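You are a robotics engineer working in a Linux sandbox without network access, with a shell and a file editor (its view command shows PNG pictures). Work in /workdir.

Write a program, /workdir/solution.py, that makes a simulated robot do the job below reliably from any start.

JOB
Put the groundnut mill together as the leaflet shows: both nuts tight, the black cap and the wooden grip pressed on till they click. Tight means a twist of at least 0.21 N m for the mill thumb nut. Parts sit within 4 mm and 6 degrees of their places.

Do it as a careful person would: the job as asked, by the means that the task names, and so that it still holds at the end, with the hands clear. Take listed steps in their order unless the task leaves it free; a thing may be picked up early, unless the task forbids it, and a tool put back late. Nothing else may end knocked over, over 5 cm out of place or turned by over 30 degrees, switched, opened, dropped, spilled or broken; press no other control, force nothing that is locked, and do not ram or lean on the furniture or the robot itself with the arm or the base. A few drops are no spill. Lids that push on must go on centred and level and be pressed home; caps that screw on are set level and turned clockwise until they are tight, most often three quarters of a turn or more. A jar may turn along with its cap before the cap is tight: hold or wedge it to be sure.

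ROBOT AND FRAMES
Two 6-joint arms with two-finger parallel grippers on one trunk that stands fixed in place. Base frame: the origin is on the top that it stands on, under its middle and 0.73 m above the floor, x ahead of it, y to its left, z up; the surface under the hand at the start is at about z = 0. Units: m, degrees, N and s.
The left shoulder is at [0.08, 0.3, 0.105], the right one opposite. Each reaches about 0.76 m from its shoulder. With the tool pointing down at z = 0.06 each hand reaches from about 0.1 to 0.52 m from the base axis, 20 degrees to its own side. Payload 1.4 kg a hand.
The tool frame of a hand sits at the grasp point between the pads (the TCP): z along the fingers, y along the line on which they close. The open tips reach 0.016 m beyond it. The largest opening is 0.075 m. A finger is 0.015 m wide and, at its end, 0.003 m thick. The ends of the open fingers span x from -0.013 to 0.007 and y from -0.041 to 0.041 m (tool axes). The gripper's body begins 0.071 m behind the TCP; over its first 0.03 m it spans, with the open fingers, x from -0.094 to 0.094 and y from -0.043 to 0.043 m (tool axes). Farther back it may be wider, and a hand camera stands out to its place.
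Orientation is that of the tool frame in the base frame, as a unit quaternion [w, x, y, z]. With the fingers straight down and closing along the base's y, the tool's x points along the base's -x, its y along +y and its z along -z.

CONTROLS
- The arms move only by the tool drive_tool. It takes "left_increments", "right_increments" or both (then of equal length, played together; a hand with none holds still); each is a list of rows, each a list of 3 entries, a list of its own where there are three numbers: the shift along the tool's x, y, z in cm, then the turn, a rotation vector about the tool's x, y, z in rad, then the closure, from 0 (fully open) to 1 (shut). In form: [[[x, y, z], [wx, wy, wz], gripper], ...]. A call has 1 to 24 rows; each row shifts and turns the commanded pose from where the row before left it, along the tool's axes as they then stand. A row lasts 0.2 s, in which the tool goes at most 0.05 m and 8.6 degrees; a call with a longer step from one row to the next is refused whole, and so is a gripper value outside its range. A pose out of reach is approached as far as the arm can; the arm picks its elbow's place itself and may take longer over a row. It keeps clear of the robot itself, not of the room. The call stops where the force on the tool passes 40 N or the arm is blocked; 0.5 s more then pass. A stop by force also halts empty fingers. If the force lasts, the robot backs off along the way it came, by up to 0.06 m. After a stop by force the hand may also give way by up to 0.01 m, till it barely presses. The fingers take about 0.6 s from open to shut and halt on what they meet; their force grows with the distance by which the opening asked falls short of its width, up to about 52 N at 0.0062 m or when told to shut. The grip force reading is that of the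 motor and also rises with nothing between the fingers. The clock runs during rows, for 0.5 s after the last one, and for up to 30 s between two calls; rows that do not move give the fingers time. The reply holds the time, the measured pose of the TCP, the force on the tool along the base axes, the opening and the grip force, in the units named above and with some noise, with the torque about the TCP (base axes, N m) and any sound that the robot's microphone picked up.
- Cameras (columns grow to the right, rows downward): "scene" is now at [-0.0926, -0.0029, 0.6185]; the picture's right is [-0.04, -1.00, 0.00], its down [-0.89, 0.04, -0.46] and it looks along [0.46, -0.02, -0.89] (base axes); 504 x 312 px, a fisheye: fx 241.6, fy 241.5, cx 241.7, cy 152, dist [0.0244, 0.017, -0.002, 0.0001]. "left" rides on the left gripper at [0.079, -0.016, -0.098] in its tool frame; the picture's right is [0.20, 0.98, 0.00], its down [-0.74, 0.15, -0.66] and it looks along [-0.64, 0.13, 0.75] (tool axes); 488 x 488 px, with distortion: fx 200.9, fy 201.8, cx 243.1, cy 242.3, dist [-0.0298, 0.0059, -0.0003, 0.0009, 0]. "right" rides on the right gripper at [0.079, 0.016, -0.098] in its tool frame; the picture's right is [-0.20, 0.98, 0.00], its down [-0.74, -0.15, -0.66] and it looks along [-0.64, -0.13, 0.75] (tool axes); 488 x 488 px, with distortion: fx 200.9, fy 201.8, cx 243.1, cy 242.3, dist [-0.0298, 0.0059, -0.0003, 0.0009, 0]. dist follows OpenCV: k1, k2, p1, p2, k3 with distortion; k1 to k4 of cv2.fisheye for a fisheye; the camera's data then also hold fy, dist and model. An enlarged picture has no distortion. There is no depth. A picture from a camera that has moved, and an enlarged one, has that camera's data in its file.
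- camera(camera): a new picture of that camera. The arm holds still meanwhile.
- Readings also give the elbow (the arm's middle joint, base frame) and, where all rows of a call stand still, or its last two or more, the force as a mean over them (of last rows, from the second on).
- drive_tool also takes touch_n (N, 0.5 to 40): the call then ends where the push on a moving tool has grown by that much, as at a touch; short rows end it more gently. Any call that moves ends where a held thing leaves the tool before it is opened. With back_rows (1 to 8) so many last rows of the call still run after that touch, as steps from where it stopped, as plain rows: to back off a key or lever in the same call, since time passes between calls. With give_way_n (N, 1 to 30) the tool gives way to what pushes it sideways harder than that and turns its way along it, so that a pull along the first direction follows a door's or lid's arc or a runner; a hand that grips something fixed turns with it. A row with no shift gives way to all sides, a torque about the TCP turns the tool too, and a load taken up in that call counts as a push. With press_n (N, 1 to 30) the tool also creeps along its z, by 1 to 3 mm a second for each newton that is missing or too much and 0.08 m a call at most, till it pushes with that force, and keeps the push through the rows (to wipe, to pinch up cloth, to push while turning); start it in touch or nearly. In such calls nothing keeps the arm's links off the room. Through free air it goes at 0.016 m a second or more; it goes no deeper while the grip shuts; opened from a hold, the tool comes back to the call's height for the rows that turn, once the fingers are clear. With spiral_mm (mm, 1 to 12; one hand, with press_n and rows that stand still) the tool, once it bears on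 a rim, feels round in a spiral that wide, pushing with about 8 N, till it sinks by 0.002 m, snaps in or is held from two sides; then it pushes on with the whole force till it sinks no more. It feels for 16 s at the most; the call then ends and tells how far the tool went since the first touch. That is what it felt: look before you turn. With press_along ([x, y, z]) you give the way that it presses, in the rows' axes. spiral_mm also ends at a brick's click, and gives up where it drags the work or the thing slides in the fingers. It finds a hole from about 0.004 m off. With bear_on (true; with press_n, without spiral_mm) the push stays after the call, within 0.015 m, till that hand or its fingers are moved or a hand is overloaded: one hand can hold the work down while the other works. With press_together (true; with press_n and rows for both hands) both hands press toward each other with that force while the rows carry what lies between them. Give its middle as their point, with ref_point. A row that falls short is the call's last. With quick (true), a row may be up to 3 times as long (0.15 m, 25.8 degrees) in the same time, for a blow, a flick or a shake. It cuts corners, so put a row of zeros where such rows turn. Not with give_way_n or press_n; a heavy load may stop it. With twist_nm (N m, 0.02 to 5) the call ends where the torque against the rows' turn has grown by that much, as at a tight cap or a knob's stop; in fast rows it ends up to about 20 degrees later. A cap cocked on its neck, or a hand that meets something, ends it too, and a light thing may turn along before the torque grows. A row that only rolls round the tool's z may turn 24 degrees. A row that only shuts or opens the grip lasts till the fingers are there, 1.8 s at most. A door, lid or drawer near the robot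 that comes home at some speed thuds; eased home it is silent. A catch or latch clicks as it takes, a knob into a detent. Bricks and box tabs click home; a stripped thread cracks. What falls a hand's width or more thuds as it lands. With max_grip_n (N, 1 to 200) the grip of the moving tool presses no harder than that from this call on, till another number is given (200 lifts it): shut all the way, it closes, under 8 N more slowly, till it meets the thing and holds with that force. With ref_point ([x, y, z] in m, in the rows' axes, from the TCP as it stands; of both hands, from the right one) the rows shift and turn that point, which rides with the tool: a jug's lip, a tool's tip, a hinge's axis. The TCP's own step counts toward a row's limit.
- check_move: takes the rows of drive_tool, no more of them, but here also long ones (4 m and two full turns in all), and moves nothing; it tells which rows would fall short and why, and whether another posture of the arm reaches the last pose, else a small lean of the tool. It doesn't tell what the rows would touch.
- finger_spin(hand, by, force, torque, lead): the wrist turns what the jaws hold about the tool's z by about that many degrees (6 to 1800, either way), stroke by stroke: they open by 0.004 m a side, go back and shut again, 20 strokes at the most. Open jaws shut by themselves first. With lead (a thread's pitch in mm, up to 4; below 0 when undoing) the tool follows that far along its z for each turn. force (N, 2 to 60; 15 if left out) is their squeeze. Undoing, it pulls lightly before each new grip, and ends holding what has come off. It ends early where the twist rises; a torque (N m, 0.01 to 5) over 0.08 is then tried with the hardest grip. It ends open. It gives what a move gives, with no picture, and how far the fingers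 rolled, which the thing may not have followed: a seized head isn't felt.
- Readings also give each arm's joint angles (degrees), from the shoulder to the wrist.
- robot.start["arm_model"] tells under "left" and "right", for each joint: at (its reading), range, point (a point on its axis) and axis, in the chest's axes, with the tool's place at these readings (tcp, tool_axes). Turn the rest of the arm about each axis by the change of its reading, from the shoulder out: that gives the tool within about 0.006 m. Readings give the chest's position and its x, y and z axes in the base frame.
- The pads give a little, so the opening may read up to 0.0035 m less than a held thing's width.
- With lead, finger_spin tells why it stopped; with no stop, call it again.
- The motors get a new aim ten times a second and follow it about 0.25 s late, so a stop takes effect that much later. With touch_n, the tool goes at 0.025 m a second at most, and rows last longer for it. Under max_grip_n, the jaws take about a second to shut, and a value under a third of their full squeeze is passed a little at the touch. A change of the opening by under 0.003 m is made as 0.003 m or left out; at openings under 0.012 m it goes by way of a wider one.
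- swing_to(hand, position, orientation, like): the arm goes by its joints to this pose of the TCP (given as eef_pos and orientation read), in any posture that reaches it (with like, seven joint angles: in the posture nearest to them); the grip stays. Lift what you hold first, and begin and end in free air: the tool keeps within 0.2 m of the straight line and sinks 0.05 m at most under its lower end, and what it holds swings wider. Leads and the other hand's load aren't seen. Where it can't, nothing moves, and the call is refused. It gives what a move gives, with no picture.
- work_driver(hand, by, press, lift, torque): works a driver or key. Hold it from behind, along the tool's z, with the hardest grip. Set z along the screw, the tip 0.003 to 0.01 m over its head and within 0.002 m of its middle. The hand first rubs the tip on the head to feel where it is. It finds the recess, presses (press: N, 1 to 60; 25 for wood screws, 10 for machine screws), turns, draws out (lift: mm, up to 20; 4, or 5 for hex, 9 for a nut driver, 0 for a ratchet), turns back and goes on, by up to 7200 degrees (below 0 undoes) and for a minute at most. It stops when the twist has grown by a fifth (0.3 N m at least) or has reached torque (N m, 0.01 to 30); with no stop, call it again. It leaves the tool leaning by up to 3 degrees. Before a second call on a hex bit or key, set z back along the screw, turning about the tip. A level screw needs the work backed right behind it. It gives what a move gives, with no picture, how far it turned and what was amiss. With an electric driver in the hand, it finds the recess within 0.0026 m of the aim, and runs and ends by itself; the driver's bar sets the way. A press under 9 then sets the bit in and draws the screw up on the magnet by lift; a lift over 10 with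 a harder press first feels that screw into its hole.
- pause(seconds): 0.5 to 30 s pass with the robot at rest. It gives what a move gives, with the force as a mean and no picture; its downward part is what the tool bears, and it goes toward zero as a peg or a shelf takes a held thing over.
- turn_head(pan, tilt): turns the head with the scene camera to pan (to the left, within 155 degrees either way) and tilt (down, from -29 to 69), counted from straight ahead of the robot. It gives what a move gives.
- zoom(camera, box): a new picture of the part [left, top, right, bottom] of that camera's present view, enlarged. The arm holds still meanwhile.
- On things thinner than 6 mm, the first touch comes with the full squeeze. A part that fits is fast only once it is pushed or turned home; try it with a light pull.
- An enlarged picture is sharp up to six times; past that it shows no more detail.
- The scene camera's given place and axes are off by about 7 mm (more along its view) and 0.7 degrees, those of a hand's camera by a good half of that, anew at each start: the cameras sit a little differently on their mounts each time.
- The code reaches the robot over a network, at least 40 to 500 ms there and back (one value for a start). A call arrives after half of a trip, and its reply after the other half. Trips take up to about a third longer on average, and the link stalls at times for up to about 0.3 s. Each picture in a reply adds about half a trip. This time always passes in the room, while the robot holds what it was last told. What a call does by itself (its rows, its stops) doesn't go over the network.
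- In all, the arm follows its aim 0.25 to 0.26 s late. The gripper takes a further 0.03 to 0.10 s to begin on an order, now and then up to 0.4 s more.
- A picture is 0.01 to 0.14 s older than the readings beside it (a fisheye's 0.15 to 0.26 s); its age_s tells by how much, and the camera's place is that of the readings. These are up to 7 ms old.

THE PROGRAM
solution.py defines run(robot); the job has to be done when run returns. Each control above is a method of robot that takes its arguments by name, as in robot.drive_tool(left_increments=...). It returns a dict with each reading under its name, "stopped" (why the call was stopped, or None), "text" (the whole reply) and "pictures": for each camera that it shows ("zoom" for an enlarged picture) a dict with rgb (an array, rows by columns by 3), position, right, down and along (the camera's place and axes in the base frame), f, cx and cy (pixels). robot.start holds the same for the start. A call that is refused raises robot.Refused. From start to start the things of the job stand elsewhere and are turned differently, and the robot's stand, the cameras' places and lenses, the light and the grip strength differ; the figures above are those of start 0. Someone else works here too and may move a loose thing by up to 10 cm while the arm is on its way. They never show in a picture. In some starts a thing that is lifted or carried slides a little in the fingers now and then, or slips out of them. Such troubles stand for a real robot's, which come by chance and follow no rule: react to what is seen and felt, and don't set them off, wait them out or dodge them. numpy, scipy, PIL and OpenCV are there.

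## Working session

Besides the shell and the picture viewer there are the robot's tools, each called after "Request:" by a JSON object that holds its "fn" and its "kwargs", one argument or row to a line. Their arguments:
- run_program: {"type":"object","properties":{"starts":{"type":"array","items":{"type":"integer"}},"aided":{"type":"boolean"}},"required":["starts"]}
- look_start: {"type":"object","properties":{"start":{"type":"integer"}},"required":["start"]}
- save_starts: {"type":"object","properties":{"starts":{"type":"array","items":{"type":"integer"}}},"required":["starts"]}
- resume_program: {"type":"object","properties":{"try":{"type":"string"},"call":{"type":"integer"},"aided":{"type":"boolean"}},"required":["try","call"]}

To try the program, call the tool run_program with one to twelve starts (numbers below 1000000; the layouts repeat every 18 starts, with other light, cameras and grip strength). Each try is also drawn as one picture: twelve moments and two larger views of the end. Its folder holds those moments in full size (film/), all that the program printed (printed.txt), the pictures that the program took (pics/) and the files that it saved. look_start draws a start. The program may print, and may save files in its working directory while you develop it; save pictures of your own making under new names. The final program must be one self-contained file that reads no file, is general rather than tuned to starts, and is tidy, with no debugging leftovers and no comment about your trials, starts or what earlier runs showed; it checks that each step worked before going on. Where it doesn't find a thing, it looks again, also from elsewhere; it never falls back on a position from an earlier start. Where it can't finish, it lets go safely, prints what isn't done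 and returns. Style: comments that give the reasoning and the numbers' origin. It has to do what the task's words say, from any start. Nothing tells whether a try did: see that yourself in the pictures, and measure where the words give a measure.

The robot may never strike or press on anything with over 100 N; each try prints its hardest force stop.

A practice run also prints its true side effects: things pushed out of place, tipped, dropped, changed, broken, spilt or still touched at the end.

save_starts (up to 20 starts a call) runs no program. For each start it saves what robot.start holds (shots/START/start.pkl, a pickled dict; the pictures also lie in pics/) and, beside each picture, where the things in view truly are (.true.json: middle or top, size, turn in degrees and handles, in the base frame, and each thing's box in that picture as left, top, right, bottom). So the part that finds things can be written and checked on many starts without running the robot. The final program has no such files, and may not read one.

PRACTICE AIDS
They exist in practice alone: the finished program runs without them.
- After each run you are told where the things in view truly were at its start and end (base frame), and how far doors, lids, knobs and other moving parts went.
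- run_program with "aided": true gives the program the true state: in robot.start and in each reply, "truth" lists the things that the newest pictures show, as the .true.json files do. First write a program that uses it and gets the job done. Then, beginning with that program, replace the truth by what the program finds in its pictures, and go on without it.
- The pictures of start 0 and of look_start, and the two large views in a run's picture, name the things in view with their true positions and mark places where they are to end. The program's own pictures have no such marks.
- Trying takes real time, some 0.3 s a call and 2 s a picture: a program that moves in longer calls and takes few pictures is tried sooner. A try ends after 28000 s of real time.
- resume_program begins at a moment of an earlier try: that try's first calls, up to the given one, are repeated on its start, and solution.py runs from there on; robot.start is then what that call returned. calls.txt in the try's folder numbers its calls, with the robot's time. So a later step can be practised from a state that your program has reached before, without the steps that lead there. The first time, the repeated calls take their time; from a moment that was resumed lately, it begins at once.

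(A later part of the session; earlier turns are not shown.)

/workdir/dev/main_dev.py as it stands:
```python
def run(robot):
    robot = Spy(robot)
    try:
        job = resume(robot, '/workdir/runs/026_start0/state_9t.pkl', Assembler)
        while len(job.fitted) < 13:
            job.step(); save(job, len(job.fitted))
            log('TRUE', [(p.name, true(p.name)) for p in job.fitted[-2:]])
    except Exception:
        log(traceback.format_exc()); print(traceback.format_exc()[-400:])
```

```bash
cd /workdir; ls dev; wc -l dev/p*.py dev/harness.py dev/main_dev.py; ls runs
```

```text
build.sh
dbg.py
err.pkl
exp2.py
exp3.py
expA.py
expB.py
expC.py
explib.py
harness.py
kin0.py
layouts.pkl
layouts_old.pkl
lg
log005.pkl
log006.pkl
main_dev.py
main_x.py
models0.py
mont.py
off.py
p1_geom.py
p2_vision.py
p3_models.py
p4_kin.py
p5_find.py
p6_arm.py
p7_plan.py
p8_table.py
p9_job.py
pa_finish.py
pf.py
pfit.py
pic
s1.py
s10.py
s11.py
s12.py
s2.py
s3.py
s4.py
s5.py
s6.py
s7.py
s8.py
s9.py
t1.py
t10.py
t11.py
t12.py
t13.py
t2.py
t20.py
t21.py
t22.py
t23.py
t24.py
t25.py
t3.py
t30.py
t31.py
t32.py
t33.py
t34.py
t35.py
t36.py
t4.py
t5.py
t6.py
t7.py
t8.py
t9.py
vw.py
   263 dev/p1_geom.py
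   185 dev/p2_vision.py
    92 dev/p3_models.py
    89 dev/p4_kin.py
   137 dev/p5_find.py
   173 dev/p6_arm.py
   166 dev/p7_plan.py
   252 dev/p8_table.py
   393 dev/p9_job.py
   116 dev/pa_finish.py
     8 dev/pf.py
    45 dev/pfit.py
   116 dev/harness.py
     9 dev/main_dev.py
  2044 total
002_start0
003_start0
004_start0
005_start0
006_start0
007_start0
007_start14
007_start3
008_start0
008_start1
008_start2
008_start3
008_start4
008_start6
008_start7
008_start8
008_start9
009_start10
009_start11
009_start12
009_start13
009_start14
009_start15
009_start16
009_start17
010_start0
011_start0
012_start0
013_start0
014_start0
015_start0
016_start0
017_start0
018_start0
019_start0
020_start0
021_start0
022_start0
023_start0
024_start0
025_start0
026_start0
026_start1
027_start0
028_start0
```

```bash
cd /workdir/dev; cat p1_geom.py p2_vision.py
```

```text
import numpy as np
import cv2
from scipy.optimize import least_squares
from scipy.sparse.csgraph import dijkstra
from scipy.spatial import ConvexHull, cKDTree
from scipy.spatial.transform import Rotation

# ----------------------------------------------------------------------------
# Poses are 4 x 4 matrices. Lengths are metres; MM and DEG make numbers legible.
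# ----------------------------------------------------------------------------
MM, DEG = 1e-3, np.pi / 180
UP = np.array([0.0, 0.0, 1.0])


def unit(v):
    v = np.asarray(v, float)
    return v / np.maximum(np.linalg.norm(v, axis=-1, keepdims=True), 1e-12)


def length(v):
    return float(np.linalg.norm(v))


def wrap(angle, period=2 * np.pi):
    return (angle + period / 2) % period - period / 2


def turn(vector):
    return cv2.Rodrigues(np.asarray(vector, float))[0]


def turn_of(matrix):
    return Rotation.from_matrix(matrix[:3, :3]).as_rotvec()


def pose(place=(0, 0, 0), axes=None):
    T = np.eye(4)
    T[:3, 3] = place
    if axes is not None:
        T[:3, :3] = axes
    return T


def upright(place, yaw=0.0):
    return pose(place, turn(UP * yaw))


def inverse(T):
    return pose(-T[:3, :3].T @ T[:3, 3], T[:3, :3].T)


def carry(T, points):
    return np.asarray(points, float) @ T[:3, :3].T + T[:3, 3]


def shifted(T, by):
    return pose(T[:3, 3] + by, T[:3, :3])


def turned_about(T, vector, point):
    R = turn(vector)
    return pose(R @ (T[:3, 3] - point) + point, R @ T[:3, :3])


def yaw_of(T):
    return float(np.arctan2(T[1, 0], T[0, 0]))


def angle_between(a, b):
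    return float(np.arctan2(length(np.cross(a, b)), np.dot(a, b)))


def swing(a, b):
    """The shortest turn that takes direction a to direction b."""
    return unit(np.cross(a, b)) * angle_between(a, b)


def around(points, margin):
    """The points, each moved by a margin in all six directions."""
    return np.vstack([points + margin * way for way in np.vstack([np.eye(3), -np.eye(3)])])


def blend(A, B, share):
    return pose(A[:3, 3] + share * (B[:3, 3] - A[:3, 3]),
                A[:3, :3] @ turn(share * turn_of(inverse(A) @ B)))


# ----------------------------------------------------------------------------
# Solids. Each gives what a ray meets first, and points on its edges as seen
# from an eye, `spacing` radians apart.
# ----------------------------------------------------------------------------
def line_points(a, b, step):
    n = max(int(round(length(b - a) / step)), 1)
    share = (np.arange(n)[:, None] + 0.5) / n
    return a + share * (b - a), np.tile(unit(b - a), (n, 1))


class Lathe:
    """A turned solid. The profile lists (radius, height) in mm; a third entry
    of 0 marks a rounded corner, which shows no edge of its own."""

    def __init__(self, profile, at=(0, 0), colour=None, outline=True):
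        self.r = np.array([p[0] for p in profile]) * MM
        self.z = np.array([p[1] for p in profile]) * MM
        self.sharp = [len(p) < 3 or p[2] for p in profile]
        self.at = np.array([at[0], at[1], 0]) * MM
        self.colour, self.outline = colour, outline

    def hull(self):
        a = np.arange(12) * np.pi / 6
        return np.vstack([np.c_[r * np.cos(a), r * np.sin(a), 0 * a + z]
                          for r, z in zip(self.r, self.z)]) + self.at

    def skin(self, step):
        rings = []
        for r0, z0, r1, z1 in zip(self.r, self.z, self.r[1:], self.z[1:]):
            for share in np.linspace(0, 1, int(np.hypot(r1 - r0, z1 - z0) / step) + 2):
                r, z = r0 + share * (r1 - r0), z0 + share * (z1 - z0)
                a = np.linspace(0, 2 * np.pi, int(2 * np.pi * r / step) + 3)[1:]
                rings.append(np.c_[r * np.cos(a), r * np.sin(a), 0 * a + z])
        return np.vstack(rings) + self.at

    def edges(self, eye, spacing):
        found, step = [], spacing * length(self.at + self.z.mean() * UP - eye)
        for r, z, sharp in zip(self.r, self.z, self.sharp):
            if sharp and r > 0:
                n = max(int(2 * np.pi * r / step), 12)
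                a = (np.arange(n) + 0.5) * 2 * np.pi / n
                found.append((np.c_[r * np.cos(a), r * np.sin(a), 0 * a + z] + self.at,
                              np.c_[-np.sin(a), np.cos(a), 0 * a]))
        e = eye - self.at
        for r0, z0, r1, z1 in zip(self.r, self.z, self.r[1:], self.z[1:]):
            if z1 <= z0 or not self.outline:
                continue  # flats and bores have no outline
            # A cone's outline is where its tangent plane holds the eye.
            c = (r0 + (r1 - r0) * (e[2] - z0) / (z1 - z0)) / max(np.hypot(e[0], e[1]), 1e-9)
            if abs(c) < 1:
                for a in np.arctan2(e[1], e[0]) + np.array([-1, 1]) * np.arccos(c):
                    out = np.array([np.cos(a), np.sin(a), 0])
                    found.append(line_points(self.at + r0 * out + z0 * UP,
                                             self.at + r1 * out + z1 * UP, step))
        return found

    def hit(self, origin, rays):
        """Distance along each unit ray to the surface (inf for a miss)."""
        o = origin - self.at
        best = np.full(len(rays), np.inf)
        dz, flat = rays[:, 2], rays[:, 0] ** 2 + rays[:, 1] ** 2
        across, start = rays[:, :2] @ o[:2], o[0] ** 2 + o[1] ** 2
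        with np.errstate(all="ignore"):
            for r0, z0, r1, z1 in zip(self.r, self.z, self.r[1:], self.z[1:]):
                if z0 == z1:
                    t = (z0 - o[2]) / dz
                    rr = start + 2 * t * across + t * t * flat
                    ok = (t > 0) & (rr >= min(r0, r1) ** 2) & (rr <= max(r0, r1) ** 2)
                    best = np.where(ok & (t < best), t, best)
                    continue
                k = (r1 - r0) / (z1 - z0)
                m = r0 + k * (o[2] - z0)
                a, b = flat - (k * dz) ** 2, across - m * k * dz
                root = np.sqrt(b * b - a * (start - m * m))
                for t in ((-b - root) / a, (-b + root) / a):
                    z = o[2] + t * dz
                    ok = (t > 0) & (z >= min(z0, z1)) & (z <= max(z0, z1))
                    best = np.where(ok & (t < best), t, best)
        return best


class Block:
    """A convex solid between two polygons with corresponding corners (mm)."""

    def __init__(self, bottom, top, colour=None, posts=True):
        self.bottom, self.top = np.array(bottom, float) * MM, np.array(top, float) * MM
        self.colour, self.posts = colour, posts
        b, t, n = self.bottom, self.top, len(bottom)
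        faces = [b[:3], t[:3]] + [(b[i], b[(i + 1) % n], t[i]) for i in range(n)]
        normals = unit([np.cross(f[1] - f[0], f[2] - f[0]) for f in faces])
        inward = np.array([f[0] for f in faces]) - self.hull().mean(0)
        self.normals = normals * np.sign(np.sum(normals * inward, 1))[:, None]
        self.limits = (self.hull() @ self.normals.T).max(0)

    def hull(self):
        return np.vstack([self.bottom, self.top])

    def skin(self, step):
        middle = self.top.mean(0)
        rings = []
        for a, b in ((self.bottom, self.top), (self.top, 0 * self.top + middle)):
            count = int(np.linalg.norm(b - a, axis=1).max() / step) + 2
            rings += [a + share * (b - a) for share in np.linspace(0, 1, count)]
        return np.vstack([np.linspace(p, q, int(length(q - p) / step) + 2)
                          for ring in rings for p, q in zip(ring, np.roll(ring, 1, 0))])

    def edges(self, eye, spacing):
        b, t, n, step = self.bottom, self.top, len(self.top), spacing * length(self.hull().mean(0) - eye)
        lines = [(ring[i], ring[(i + 1) % n]) for ring in (b, t) for i in range(n)]
        if self.posts:
            lines += list(zip(b, t))
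        return [line_points(p, q, step) for p, q in lines]

    def hit(self, origin, rays):
        speed = rays @ self.normals.T
        with np.errstate(all="ignore"):
            t = (self.limits - self.normals @ origin) / speed
        enter = np.where(speed < 0, t, -np.inf).max(1)
        leave = np.where(speed > 0, t, np.inf).min(1)
        return np.where((enter < leave) & (enter > 0), enter, np.inf)


class Placed:
    """Solids at a pose within a larger model."""

    def __init__(self, solids, T):
        self.solids, self.T = solids, T

    def hull(self):
        return carry(self.T, hull_of(self.solids))

    def edges(self, eye, spacing):
        return [(carry(self.T, points), along @ self.T[:3, :3].T) for solid in self.solids
                for points, along in solid.edges(carry(inverse(self.T), eye), spacing)]

    def hit(self, origin, rays):
        return first_hit([(self.solids, self.T)], origin, rays)


def prism(outline, z0, z1, colour=None, **how):
    return Block([(x, y, z0) for x, y in outline], [(x, y, z1) for x, y in outline], colour, **how)


def box(x0, x1, y0, y1, z0, z1, colour=None, **how):
    return prism([(x0, y0), (x1, y0), (x1, y1), (x0, y1)], z0, z1, colour, **how)


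def rounded(half_x, half_y, radius):
    return [(sx * (half_x - radius) + radius * np.cos(a), sy * (half_y - radius) + radius * np.sin(a))
            for k, (sx, sy) in enumerate([(1, 1), (-1, 1), (-1, -1), (1, -1)])
            for a in (k + np.linspace(0, 1, 4)) * np.pi / 2]


def hexagon(flats, at=(0, 0)):
    a = np.arange(6) * np.pi / 3
    return np.c_[np.cos(a), np.sin(a)] * flats / np.sqrt(3) + at


def first_hit(scene, eye, rays):
    """Distance along rays to a scene, which is a list of (solids, pose)."""
    best = np.full(len(rays), np.inf)
    for solids, T in scene:
        origin, local = carry(inverse(T), eye), rays @ T[:3, :3]
        for solid in solids:
            best = np.minimum(best, solid.hit(origin, local))
    return best


def hull_of(solids):
    return np.vstack([solid.hull() for solid in solids])


def skin_of(solids, step):
    """Points on the solids' surfaces, about one to a cube of side `step`."""
    points = np.vstack([solid.skin(step) for solid in solids])
    return points[np.unique(np.round(points / (0.7 * step)), axis=0, return_index=True)[1]]


# ----------------------------------------------------------------------------
# Pictures, and fitting a model's edges to them.
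# ----------------------------------------------------------------------------
class View:
    """A picture with its camera. eye is the camera's pose (right, down, along)."""

    def __init__(self, picture, eye=None):
        self.rgb = np.asarray(picture["rgb"])
        self.height, self.width = self.rgb.shape[:2]
        self.focal = np.array([picture["f"], picture.get("fy", picture["f"])], float)
        self.centre = np.array([picture["cx"], picture["cy"]], float)
        self.model, self.dist = picture.get("model"), picture.get("dist")
        axes = np.array([picture["right"], picture["down"], picture["along"]], float).T
        u, _, vt = np.linalg.svd(axes)
        self.eye = pose(picture["position"], u @ vt) if eye is None else eye
        # Logarithms make an edge as strong in shade as in bright light.
        self.log = cv2.GaussianBlur(np.log(self.rgb.astype(np.float32) + 12), (0, 0), 0.8)

    def project(self, points):
        c = carry(inverse(self.eye), np.atleast_2d(points))
        xy = c[..., :2] / np.maximum(c[..., 2:], 1e-3)
        rr = np.sum(xy * xy, -1, keepdims=True) if self.model else None
        if self.model == "fisheye":
            a = np.arctan(np.sqrt(rr))
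            xy = unit(xy) * a * (1 + sum(k * a ** (2 * i + 2) for i, k in enumerate(self.dist)))
        elif self.model:
            k1, k2, p1, p2 = self.dist[:4]
            x, y, rr = xy[:, :1], xy[:, 1:], np.minimum(rr, 4.0)
            xy = xy * (1 + k1 * rr + k2 * rr * rr) + np.hstack(
                [2 * p1 * x * y + p2 * (rr + 2 * x * x), p1 * (rr + 2 * y * y) + 2 * p2 * x * y])
        return xy * self.focal + self.centre

    def inside(self, pixels, margin=0):
        return np.all((pixels >= margin) & (pixels <= np.array([self.width, self.height]) - 1 - margin), -1)

    def box_around(self, points):
        """A square box for zoom that holds the points, as far as the picture goes."""
        pixels = np.clip(self.project(points), 0, [self.width, self.height])
        side = int(np.clip(np.ptp(pixels, axis=0).max(), 84, self.height))  # 84 px: six times enlarged
        corner = (pixels.min(0) + pixels.max(0) - side) / 2
        left, top = np.clip(corner, 0, [self.width - side, self.height - side]).astype(int).tolist()
        return [left, top, left + side, top + side]

    def pick(self, image, pixels, beyond):
        """The image's values at the nearest pixels; `beyond` outside of it."""
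        column = np.clip(pixels[..., 0] + 0.5, 0, self.width - 1).astype(int)
        row = np.clip(pixels[..., 1] + 0.5, 0, self.height - 1).astype(int)
        return np.where(self.inside(pixels), image[row, column], beyond)

    def sample(self, image, pixels):
        pixels = np.asarray(pixels, np.float32)
        return cv2.remap(image, pixels[..., 0], pixels[..., 1], cv2.INTER_LINEAR,
                         borderMode=cv2.BORDER_REPLICATE)


def visible_edges(view, solids, T, others, spacing=5.0):
    """Points on the edges that the view shows of a model at T, with their
    directions, about `spacing` pixels apart."""
    eye = view.eye[:3, 3]
    local_eye = carry(inverse(T), eye)
    found = [edge for solid in solids for edge in solid.edges(local_eye, spacing / view.focal[0])]
    points = carry(T, np.vstack([p for p, _ in found]))
    along = np.vstack([d for _, d in found]) @ T[:3, :3].T
    keep = view.inside(view.project(points), 3) & ((points - eye) @ view.eye[:3, 2] > 0.02)
    points, along = points[keep], along[keep]
    far = np.linalg.norm(points - eye, axis=1)
    keep = first_hit([(solids, T)] + list(others), eye, unit(points - eye)) > far - 0.7 * MM
    return points[keep], along[keep]


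def edge_normals(view, points, along):
    pixels = view.project(points)
    tangent = unit(view.project(points + 0.2 * MM * along) - pixels)
    return pixels, tangent, np.c_[-tangent[:, 1], tangent[:, 0]]


def edge_profiles(view, pixels, tangent, normal, reach):
    """How much like an edge (0 to 1) the picture is at each whole pixel up to
    `reach` along each normal, and that edge's offset to a fraction of a pixel."""
    offsets = np.arange(-reach - 2, reach + 3, dtype=float)
    line = pixels[:, None] + offsets[None, :, None] * normal[:, None]
    strips = [view.sample(view.log, line + s * tangent[:, None]) for s in (-1.5, 0, 1.5)]
    mean = sum(strips) / 3
    across = np.linalg.norm(mean[:, 2:] - mean[:, :-2], axis=2) / 2
    lengthwise = np.linalg.norm(strips[2] - strips[0], axis=2)[:, 2:-2] / 3
    left, mid, right = across[:, :-2], across[:, 1:-1], across[:, 2:]
    peak = (mid > left) & (mid >= right)
    fine = offsets[2:-2] + np.where(peak, (right - left) / (2 * (2 * mid - left - right) + 1e-9), 0)
    # Sensor grain gives slopes of about 0.015 a pixel; clear edges 0.05 and more.
    strength = mid ** 2 / (mid ** 2 + 0.04 ** 2 + (2 * lengthwise) ** 2)
    return np.where(peak, strength, 0), fine


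def fit(views, solids, T, others=(), spread=(5 * MM, 3 * DEG), prior=None, reach=4 * MM, pivot=None):
    """Moves the model from T until its edges lie on the pictures' edges.

    Each edge point is drawn to the picture's edges within a window that
    narrows from `reach` to about a pixel. `spread` is how far the model may
    plausibly be from `prior`: shift and turn, each one number or one for each
    axis of the frame, about `pivot` (else the model's middle). Returns the pose, the share of the edges that the
    pictures bear out, and the covariance (shift, turn) about the model's middle."""
    prior = T if prior is None else prior
    hull = hull_of(solids)
    middle = (hull.min(0) + hull.max(0)) / 2 if pivot is None else pivot
    stiffness = np.diag(1 / np.r_[np.ones(3) * spread[0], np.ones(3) * spread[1]] ** 2)
    support, H = 0.0, stiffness
    for stage in range(7):
        gathered = []
        centre = carry(T, middle)
        for view in views:
            points, along = visible_edges(view, solids, T, others)
            if len(points) < 5:
                continue
            pixels, tangent, normal = edge_normals(view, points, along)
            scale = view.focal[0] / length(points.mean(0) - view.eye[:3, 3])
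            window = max(reach * scale * 0.55 ** stage if stage < 5 else 0, 1.2)
            strength, offset = edge_profiles(view, pixels, tangent, normal, int(min(2 * window + 2, 60)))
            slope = np.stack([np.sum((view.project(points + 1e-4 * e) - pixels) * normal, 1) / 1e-4
                              for e in np.eye(3)], 1)
            gathered.append((np.hstack([slope, np.cross(points - centre, slope)]), strength, offset, window))
        if not gathered:
            return T, 0.0, np.linalg.inv(stiffness)
        away = np.r_[centre - carry(prior, middle), turn_of(T @ inverse(prior))]
        step = np.zeros(6)
        for _ in range(5):
            H, g, borne = stiffness.copy(), -stiffness @ (away + step), []
            for J, strength, offset, window in gathered:
                miss = offset - (J @ step)[:, None]
                pull = strength * np.exp(-0.5 * (miss / window) ** 2)
                total = pull.sum(1) + 0.15  # the 0.15 stands for "no edge here"
                # Neighbouring points err alike, so each counts as 2 px off at best.
                weight = pull.sum(1) / total / (4 + window ** 2)
                H += J.T @ (J * weight[:, None])
                g += J.T @ ((pull * miss).sum(1) / total / (4 + window ** 2))
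                borne.append(pull.max(1))
            step += np.linalg.solve(H, g)
        support = float(np.concatenate(borne).mean())
        T = shifted(turned_about(T, step[3:], centre), step[:3])
    return T, support, np.linalg.inv(H)


def edge_support(view, solids, T, others):
    """The share of a model's visible edges that the picture shows where they should be."""
    points, along = visible_edges(view, solids, T, others)
    if len(points) < 5:
        return 0.0
    return float(edge_profiles(view, *edge_normals(view, points, along), 2)[0].max(1).mean())


def slide_to_edges(view, solids, T, others, reach):
    """Slides the model across the view, by up to `reach`, to where its edges
    match best. Returns the pose there and the match (0 to 1)."""
    depth = (carry(T, hull_of(solids).mean(0)) - view.eye[:3, 3]) @ view.eye[:3, 2]
    points, along = visible_edges(view, solids, T, others, spacing=8)
    if len(points) < 8:
        return T, 0.0
    pixels, _, normal = edge_normals(view, points, along)
    span = reach * view.focal[0] / depth
    stride = max(span / 24, 1.0)
    soft = cv2.GaussianBlur(view.log, (0, 0), 0.7 * stride)
    slopes = [cv2.Sobel(soft, -1, 1 - i, i) * (stride + 1) / 16 for i in (0, 1)]
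    steps = np.arange(-span, span + stride / 2, stride)
    shifts = np.stack(np.meshgrid(steps, steps), -1).reshape(-1, 2)
    at = pixels + shifts[:, None]
    gx, gy = (view.sample(slope, at) for slope in slopes)
    across = np.sum((gx * normal[:, :1] + gy * normal[:, 1:]) ** 2, 2)
    lengthwise = np.sum((gy * normal[:, :1] - gx * normal[:, 1:]) ** 2, 2)
    match = (across / (across + 0.04 ** 2 + 4 * lengthwise)).mean(1)
    best = int(np.argmax(match))
    return shifted(T, view.eye[:3, :2] @ (shifts[best] * depth / view.focal)), float(match[best])


def locate(view, solids, T, others, spread, reach, pivot=None, wide=False):
    """Fits a model that may be up to `reach` from T: across the view, and if the
    search is `wide`, along it too. Returns its pose and support."""
    hull = carry(T, hull_of(solids))
    line = hull.mean(0) - view.eye[:3, 3]
    # Depths are so close together that the model's outline moves by about 1.5 mm from one to the next.
    count = int(reach / length(line) * np.ptp(hull, axis=0).max() / (3 * MM)) + 1 if wide else 0
    slid = sorted((slide_to_edges(view, solids, shifted(T, unit(line) * reach * n / max(count, 1)), others, reach)
                   for n in range(-count, count + 1)), key=lambda start: -start[1])
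    return max((fit([view], solids, start, others, spread, T, 3 * MM, pivot)[:2]
                for start in [T] + [start for start, _ in slid[:3]]), key=lambda f: f[1])
```

```bash
cd /workdir/dev; cat p3_models.py p4_kin.py
```

```text
# ----------------------------------------------------------------------------
# The mill's parts (mm), measured in enlarged pictures. Each stands on z = 0.
# ----------------------------------------------------------------------------
POST, PIN = 72, 93  # how far the posts and the crank's pin are from the spindle

STAND = [box(-99.5, 99.5, -64.8, 64.8, 3.5, 20.6, "wood"),
         prism(rounded(89.8, 51.3, 18.2), 20.6, 30, "red", posts=False),
         Lathe([(14.8, 30), (14.8, 60.5, 0), (13.8, 61.5), (6.9, 61.5), (5.3, 60.4), (5.3, 30, 0)], colour="red")]
for end in (-POST, POST):
    STAND += [Lathe([(9.3, 30), (7.7, 38, 0), (7.7, 120.2), (0, 120.2)], (end, 0), "red"),
              Lathe([(4.5, 120.2), (4.5, 152.5, 0), (3.95, 152.6, 0), (3.95, 177, 0), (3, 178), (0, 178)], (end, 0))]

HOLDER = [box(-40, 40, -35, 35, 0, 45, "wood")]

MODELS = {
    "bowl": [Lathe([(50.9, 0), (56.1, 33, 0), (56.4, 34), (52.8, 34), (48.3, 3.6), (18.5, 3.6), (18.5, 22.3),
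                    (16.4, 22.3), (16.4, 0)], colour="light")],
    "spindle": [Lathe([(3.5, 0, 0), (5, 1.5, 0), (5, 160), (0, 160)]),
                Lathe([(3.5, 176, 0), (3.5, 184.3, 0), (2, 187), (0, 187)]), prism(hexagon(8.5), 160, 174.2),
                Block(np.c_[hexagon(8.5), [174.2] * 6], np.c_[hexagon(6.6), [176] * 6])],
    "lower burr": [Lathe([(27.9, 0), (27.9, 15), (5.5, 15), (5.5, 0)], colour="dark")],
    "upper burr": [Lathe([(27.9, 0), (27.9, 15), (13, 15), (13, 19), (11, 21), (5.5, 21), (5.5, 0)], colour="light")],
    "worm": [Lathe([(0, 0), (9.5, 0), (9.5, 34), (5.6, 34), (5.6, 0, 0)], colour="light"),
             Lathe([(9.5, 3, 0), (12.1, 5, 0), (12.1, 27, 0), (9.5, 30, 0)], colour="light", outline=False)],
    "hopper": [Lathe([(23.5, 0), (52.9, 34.1), (52.9, 46), (49.3, 46), (49.3, 34.2), (21, 0)], colour="red")],
    "bridge": [box(-62, -10, -7.1, 7.1, 0.6, 13.3, "light"), box(10, 62, -7.1, 7.1, 0.6, 13.3, "light")],
    "nut": [Lathe([(0, 0), (8.7, 0), (8.7, 6, 0), (14.7, 6), (14.7, 18.2, 0), (14, 19), (4, 19), (4, 1, 0)],
                  colour="gold")],
    "collar": [Lathe([(11, 0), (11, 30), (6.8, 30), (5.4, 28.6), (5.4, 0)], colour="light")],
    "crank": [Lathe([(12.8, 0), (12.8, 14.3), (4.6, 14.3), (4.6, 0, 0)], colour="red"),
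              box(11, 83, -6.8, 6.8, 0.7, 10.6, "red"),
              Lathe([(0, 0), (12, 0), (12, 14.5), (0, 14.5)], (PIN, 0), "red"),
              Lathe([(4, 14.5), (4, 38.3, 0), (2.3, 41), (0, 41)], (PIN, 0))],
    "cap": [Lathe([(0, 0), (11, 0), (11, 16), (6.5, 19.7, 0), (0, 20)], colour="dark")],
    "grip": [Lathe([(0, 0), (11, 0, 0), (11.8, 1), (11.8, 28, 0), (14.2, 42, 0), (12, 54.3, 0), (8, 56, 0),
                    (0, 56)], colour="wood")],
}
for end in (-1, 1):
    MODELS["hopper"] += [Lathe([(5.2, 26), (11, 26), (11, 52), (5.2, 52), (5.2, 26.1, 0)], (end * POST, 0), "red"),
                         box(*sorted([end * 51, end * 62]), -5.4, 5.4, 35, 46, "red")]
for x, bore in ((-POST, 5.3), (0, 5.9), (POST, 5.3)):
    MODELS["bridge"].append(Lathe([(12, 0), (12, 14), (bore, 14), (bore, 0)], (x, 0), "light"))


def hand_solids(opening):
    """What of its own hand the hand camera sees, a little oversize (tool axes)."""
    solids = [box(-94, 13, -52, 52, -101, -62)]
    for s in (-1, 1):
        def section(x0, x1, thick, z):
            y = s * (opening / MM / 2 - 0.6)
            return [(x0, y, z), (x1, y, z), (x1, y + s * thick, z), (x0, y + s * min(thick, 9), z)]
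        knuckle = section(-18, 8.5, 7, -5)
        solids += [Block(section(-2, 8, 4, 17), knuckle), Block(knuckle, section(-62, 11, 28, -62))]
    return solids


class Kind:
    """A sort of part. period is the turn about its axis after which it looks the
    same (0 for a round part); shade is a grey's (cool, bright), see Colours."""

    def __init__(self, name, solids, colour, period=0.0, shade=None, bore=None):
        self.name, self.solids, self.colour = name, solids, colour
        self.period, self.shade = period, shade
        self.bore = bore and [Lathe([bore, (bore[0], bore[1] - 1, 0)])]
        hull = hull_of(solids)
        self.middle = (hull.min(0) + hull.max(0)) / 2
        self.size = float(np.max(hull.max(0) - self.middle))
        self.skin = skin_of(solids, 4 * MM)
        # Points of the main colour: a few well within the part, many on its skin, and its corners.
        painted = [s for s in solids if s.colour == colour] or solids
        skins = [(skin_of([s], self.size / 3), s.hull().mean(0)) for s in painted]
        self.core = np.vstack([skin + 3 * MM * unit(middle - skin) for skin, middle in skins])
        self.patch = skin_of(painted, self.size / 8)
        self.corners = hull_of(painted)[ConvexHull(hull_of(painted)).vertices]


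KINDS = {k.name: k for k in [
    Kind("plate", STAND[1:3], "red", np.pi), Kind("holder", HOLDER, "wood", np.pi),
    Kind("bowl", MODELS["bowl"], "light", shade=(0.11, 0.0)),
    Kind("spindle", MODELS["spindle"], "light"),
    Kind("lower burr", MODELS["lower burr"], "dark", shade=(0.2, -0.5), bore=(5.5, 15)),
    Kind("upper burr", MODELS["upper burr"], "light", shade=(0.19, 0.05), bore=(5.5, 21)),
    Kind("worm", MODELS["worm"], "light", shade=(0.17, -0.1)),
    Kind("hopper", MODELS["hopper"], "red", np.pi),
    Kind("bridge", MODELS["bridge"], "light", np.pi, shade=(0.19, 0.05)),
    Kind("nut", MODELS["nut"], "gold"),
    Kind("collar", MODELS["collar"], "light", shade=(0.09, 0.2)),
    Kind("crank", MODELS["crank"], "red", 2 * np.pi),
    Kind("cap", MODELS["cap"], "dark", shade=(0.19, -0.75)),
    Kind("grip", MODELS["grip"], "wood")]}


# ----------------------------------------------------------------------------
# The arm's geometry.
# ----------------------------------------------------------------------------
def spins(axis, angles):
    """Rotation matrices about one coordinate axis, for an array of angles."""
    R = np.zeros(np.shape(angles) + (3, 3))
    i, j = (axis + 1) % 3, (axis + 2) % 3
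    R[..., axis, axis] = 1
    R[..., i, i] = R[..., j, j] = np.cos(angles)
    R[..., j, i], R[..., i, j] = np.sin(angles), -np.sin(angles)
    return R


MOVING = [0, 1, 3, 4, 5, 6]  # of the seven joints in the readings, the third is fixed
LEVEL_HAND = np.array([[0, 0, 1], [0, 1, 0], [-1, 0, 0]], float)  # fingers along x, camera below


def hand_axes(heading, tilt, roll=0.0):
    """Tool axes with the fingers `tilt` from straight down, towards `heading`."""
    return turn(UP * heading) @ spins(1, np.pi / 2 - tilt) @ spins(0, roll) @ LEVEL_HAND


class Linkage:
    """Closed-form kinematics for arrays of poses. The six joints are: azimuth,
    upper arm's elevation, elbow bend, wrist bend, wrist yaw and roll."""

    def __init__(self, model, chest):
        point, axis = np.array(model["point"]) + chest, unit(model["axis"])
        self.base, shoulder, elbow, wrist = point[0], point[1], point[3], point[4]
        ends = np.linalg.lstsq(np.c_[axis[5], -axis[6]], point[6] - point[5], rcond=None)[0]
        cross = point[6] + ends[1] * axis[6]  # where the yaw and roll axes meet
        tool = pose(np.array(model["tcp"]) + chest, np.array(model["tool_axes"]).T)
        self.shoulder = np.array([length((shoulder - self.base)[:2]), shoulder[2]])
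        self.links = length(elbow - shoulder), length(wrist - elbow), length(cross - wrist)
        self.offset = -carry(inverse(tool), cross)
        now = self.joints(tool)
        room = (np.array(model["range"]) - np.array(model["at"])[:, None])[MOVING] * DEG
        # Each joint's sense follows from its axis; these are the axes of mine.
        side = np.array([-np.sin(now[0]), np.cos(now[0]), 0])
        mine = [UP, -side, side, side, np.cross(unit(cross - wrist), side), tool[:3, 2]]
        self.sense = np.sign(np.sum(axis[MOVING] * mine, 1))
        self.zero = now - self.sense * np.array(model["at"])[MOVING] * DEG
        self.low, self.high = np.sort(now[:, None] + self.sense[:, None] * room, 1).T

    def from_readings(self, degrees):
        return self.zero + self.sense * np.array(degrees)[MOVING] * DEG

    def joints(self, T):
        """Joint angles for tool poses; NaN where the arm is too short."""
        R = T[..., :3, :3]
        w = T[..., :3, 3] - R @ self.offset - [*self.base[:2], 0]
        azimuth = np.arctan2(w[..., 1], w[..., 0])
        local = spins(2, -azimuth) @ R @ LEVEL_HAND.T
        yaw = np.arcsin(np.clip(local[..., 1, 0], -1, 1))
        pitch = np.arctan2(local[..., 2, 0], local[..., 0, 0])
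        roll = np.arctan2(-local[..., 1, 2], local[..., 1, 1])
        upper, fore, short = self.links
        out = np.hypot(w[..., 0], w[..., 1]) - self.shoulder[0] - short * np.cos(pitch)
        up = w[..., 2] - self.shoulder[1] - short * np.sin(pitch)
        with np.errstate(invalid="ignore"):
            bend = np.arccos((out ** 2 + up ** 2 - upper ** 2 - fore ** 2) / (2 * upper * fore))
        lift = np.arctan2(up, out) + np.arctan2(fore * np.sin(bend), upper + fore * np.cos(bend))
        return np.stack([azimuth, lift, bend, wrap(lift - bend - pitch), yaw, roll], -1)

    def skeleton(self, q):
        """Shoulder, elbow, wrist and wrist cross for joint angles."""
        slopes = np.cumsum(q[..., 1:4] * [1, -1, -1], -1)
        steps = np.stack([np.cos(slopes), np.sin(slopes)], -1) * np.array(self.links)[:, None]
        plane = self.shoulder + np.cumsum(np.concatenate([0 * steps[..., :1, :], steps], -2), -2)
        return np.stack([self.base[0] + plane[..., 0] * np.cos(q[..., :1]),
                         self.base[1] + plane[..., 0] * np.sin(q[..., :1]), plane[..., 1]], -1)

    def tool(self, q):
        q = np.asarray(q, float)
        T = np.zeros(q.shape[:-1] + (4, 4))
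        T[..., :3, :3] = (spins(2, q[..., 0]) @ spins(1, q[..., 2] + q[..., 3] - q[..., 1])
                          @ spins(2, q[..., 4]) @ spins(0, q[..., 5]) @ LEVEL_HAND)
        T[..., :3, 3] = self.skeleton(q)[..., 3, :] + T[..., :3, :3] @ self.offset
        T[..., 3, 3] = 1
        return T

    def slack(self, q):
        """How far the joints are from their nearest stop (negative: out of reach).
        A nearly straight elbow counts as a stop, as the arm is unsteady there; so does the
        fold of elbow and wrist at which check_move has the hand meet the upper arm."""
        room = np.minimum(np.minimum(q - self.low, self.high - q).min(-1), 160 * DEG - q[..., 2] - 0.42 * q[..., 3])
        return np.nan_to_num(np.minimum(room, q[..., 2] - 18 * DEG), nan=-1.0)
```

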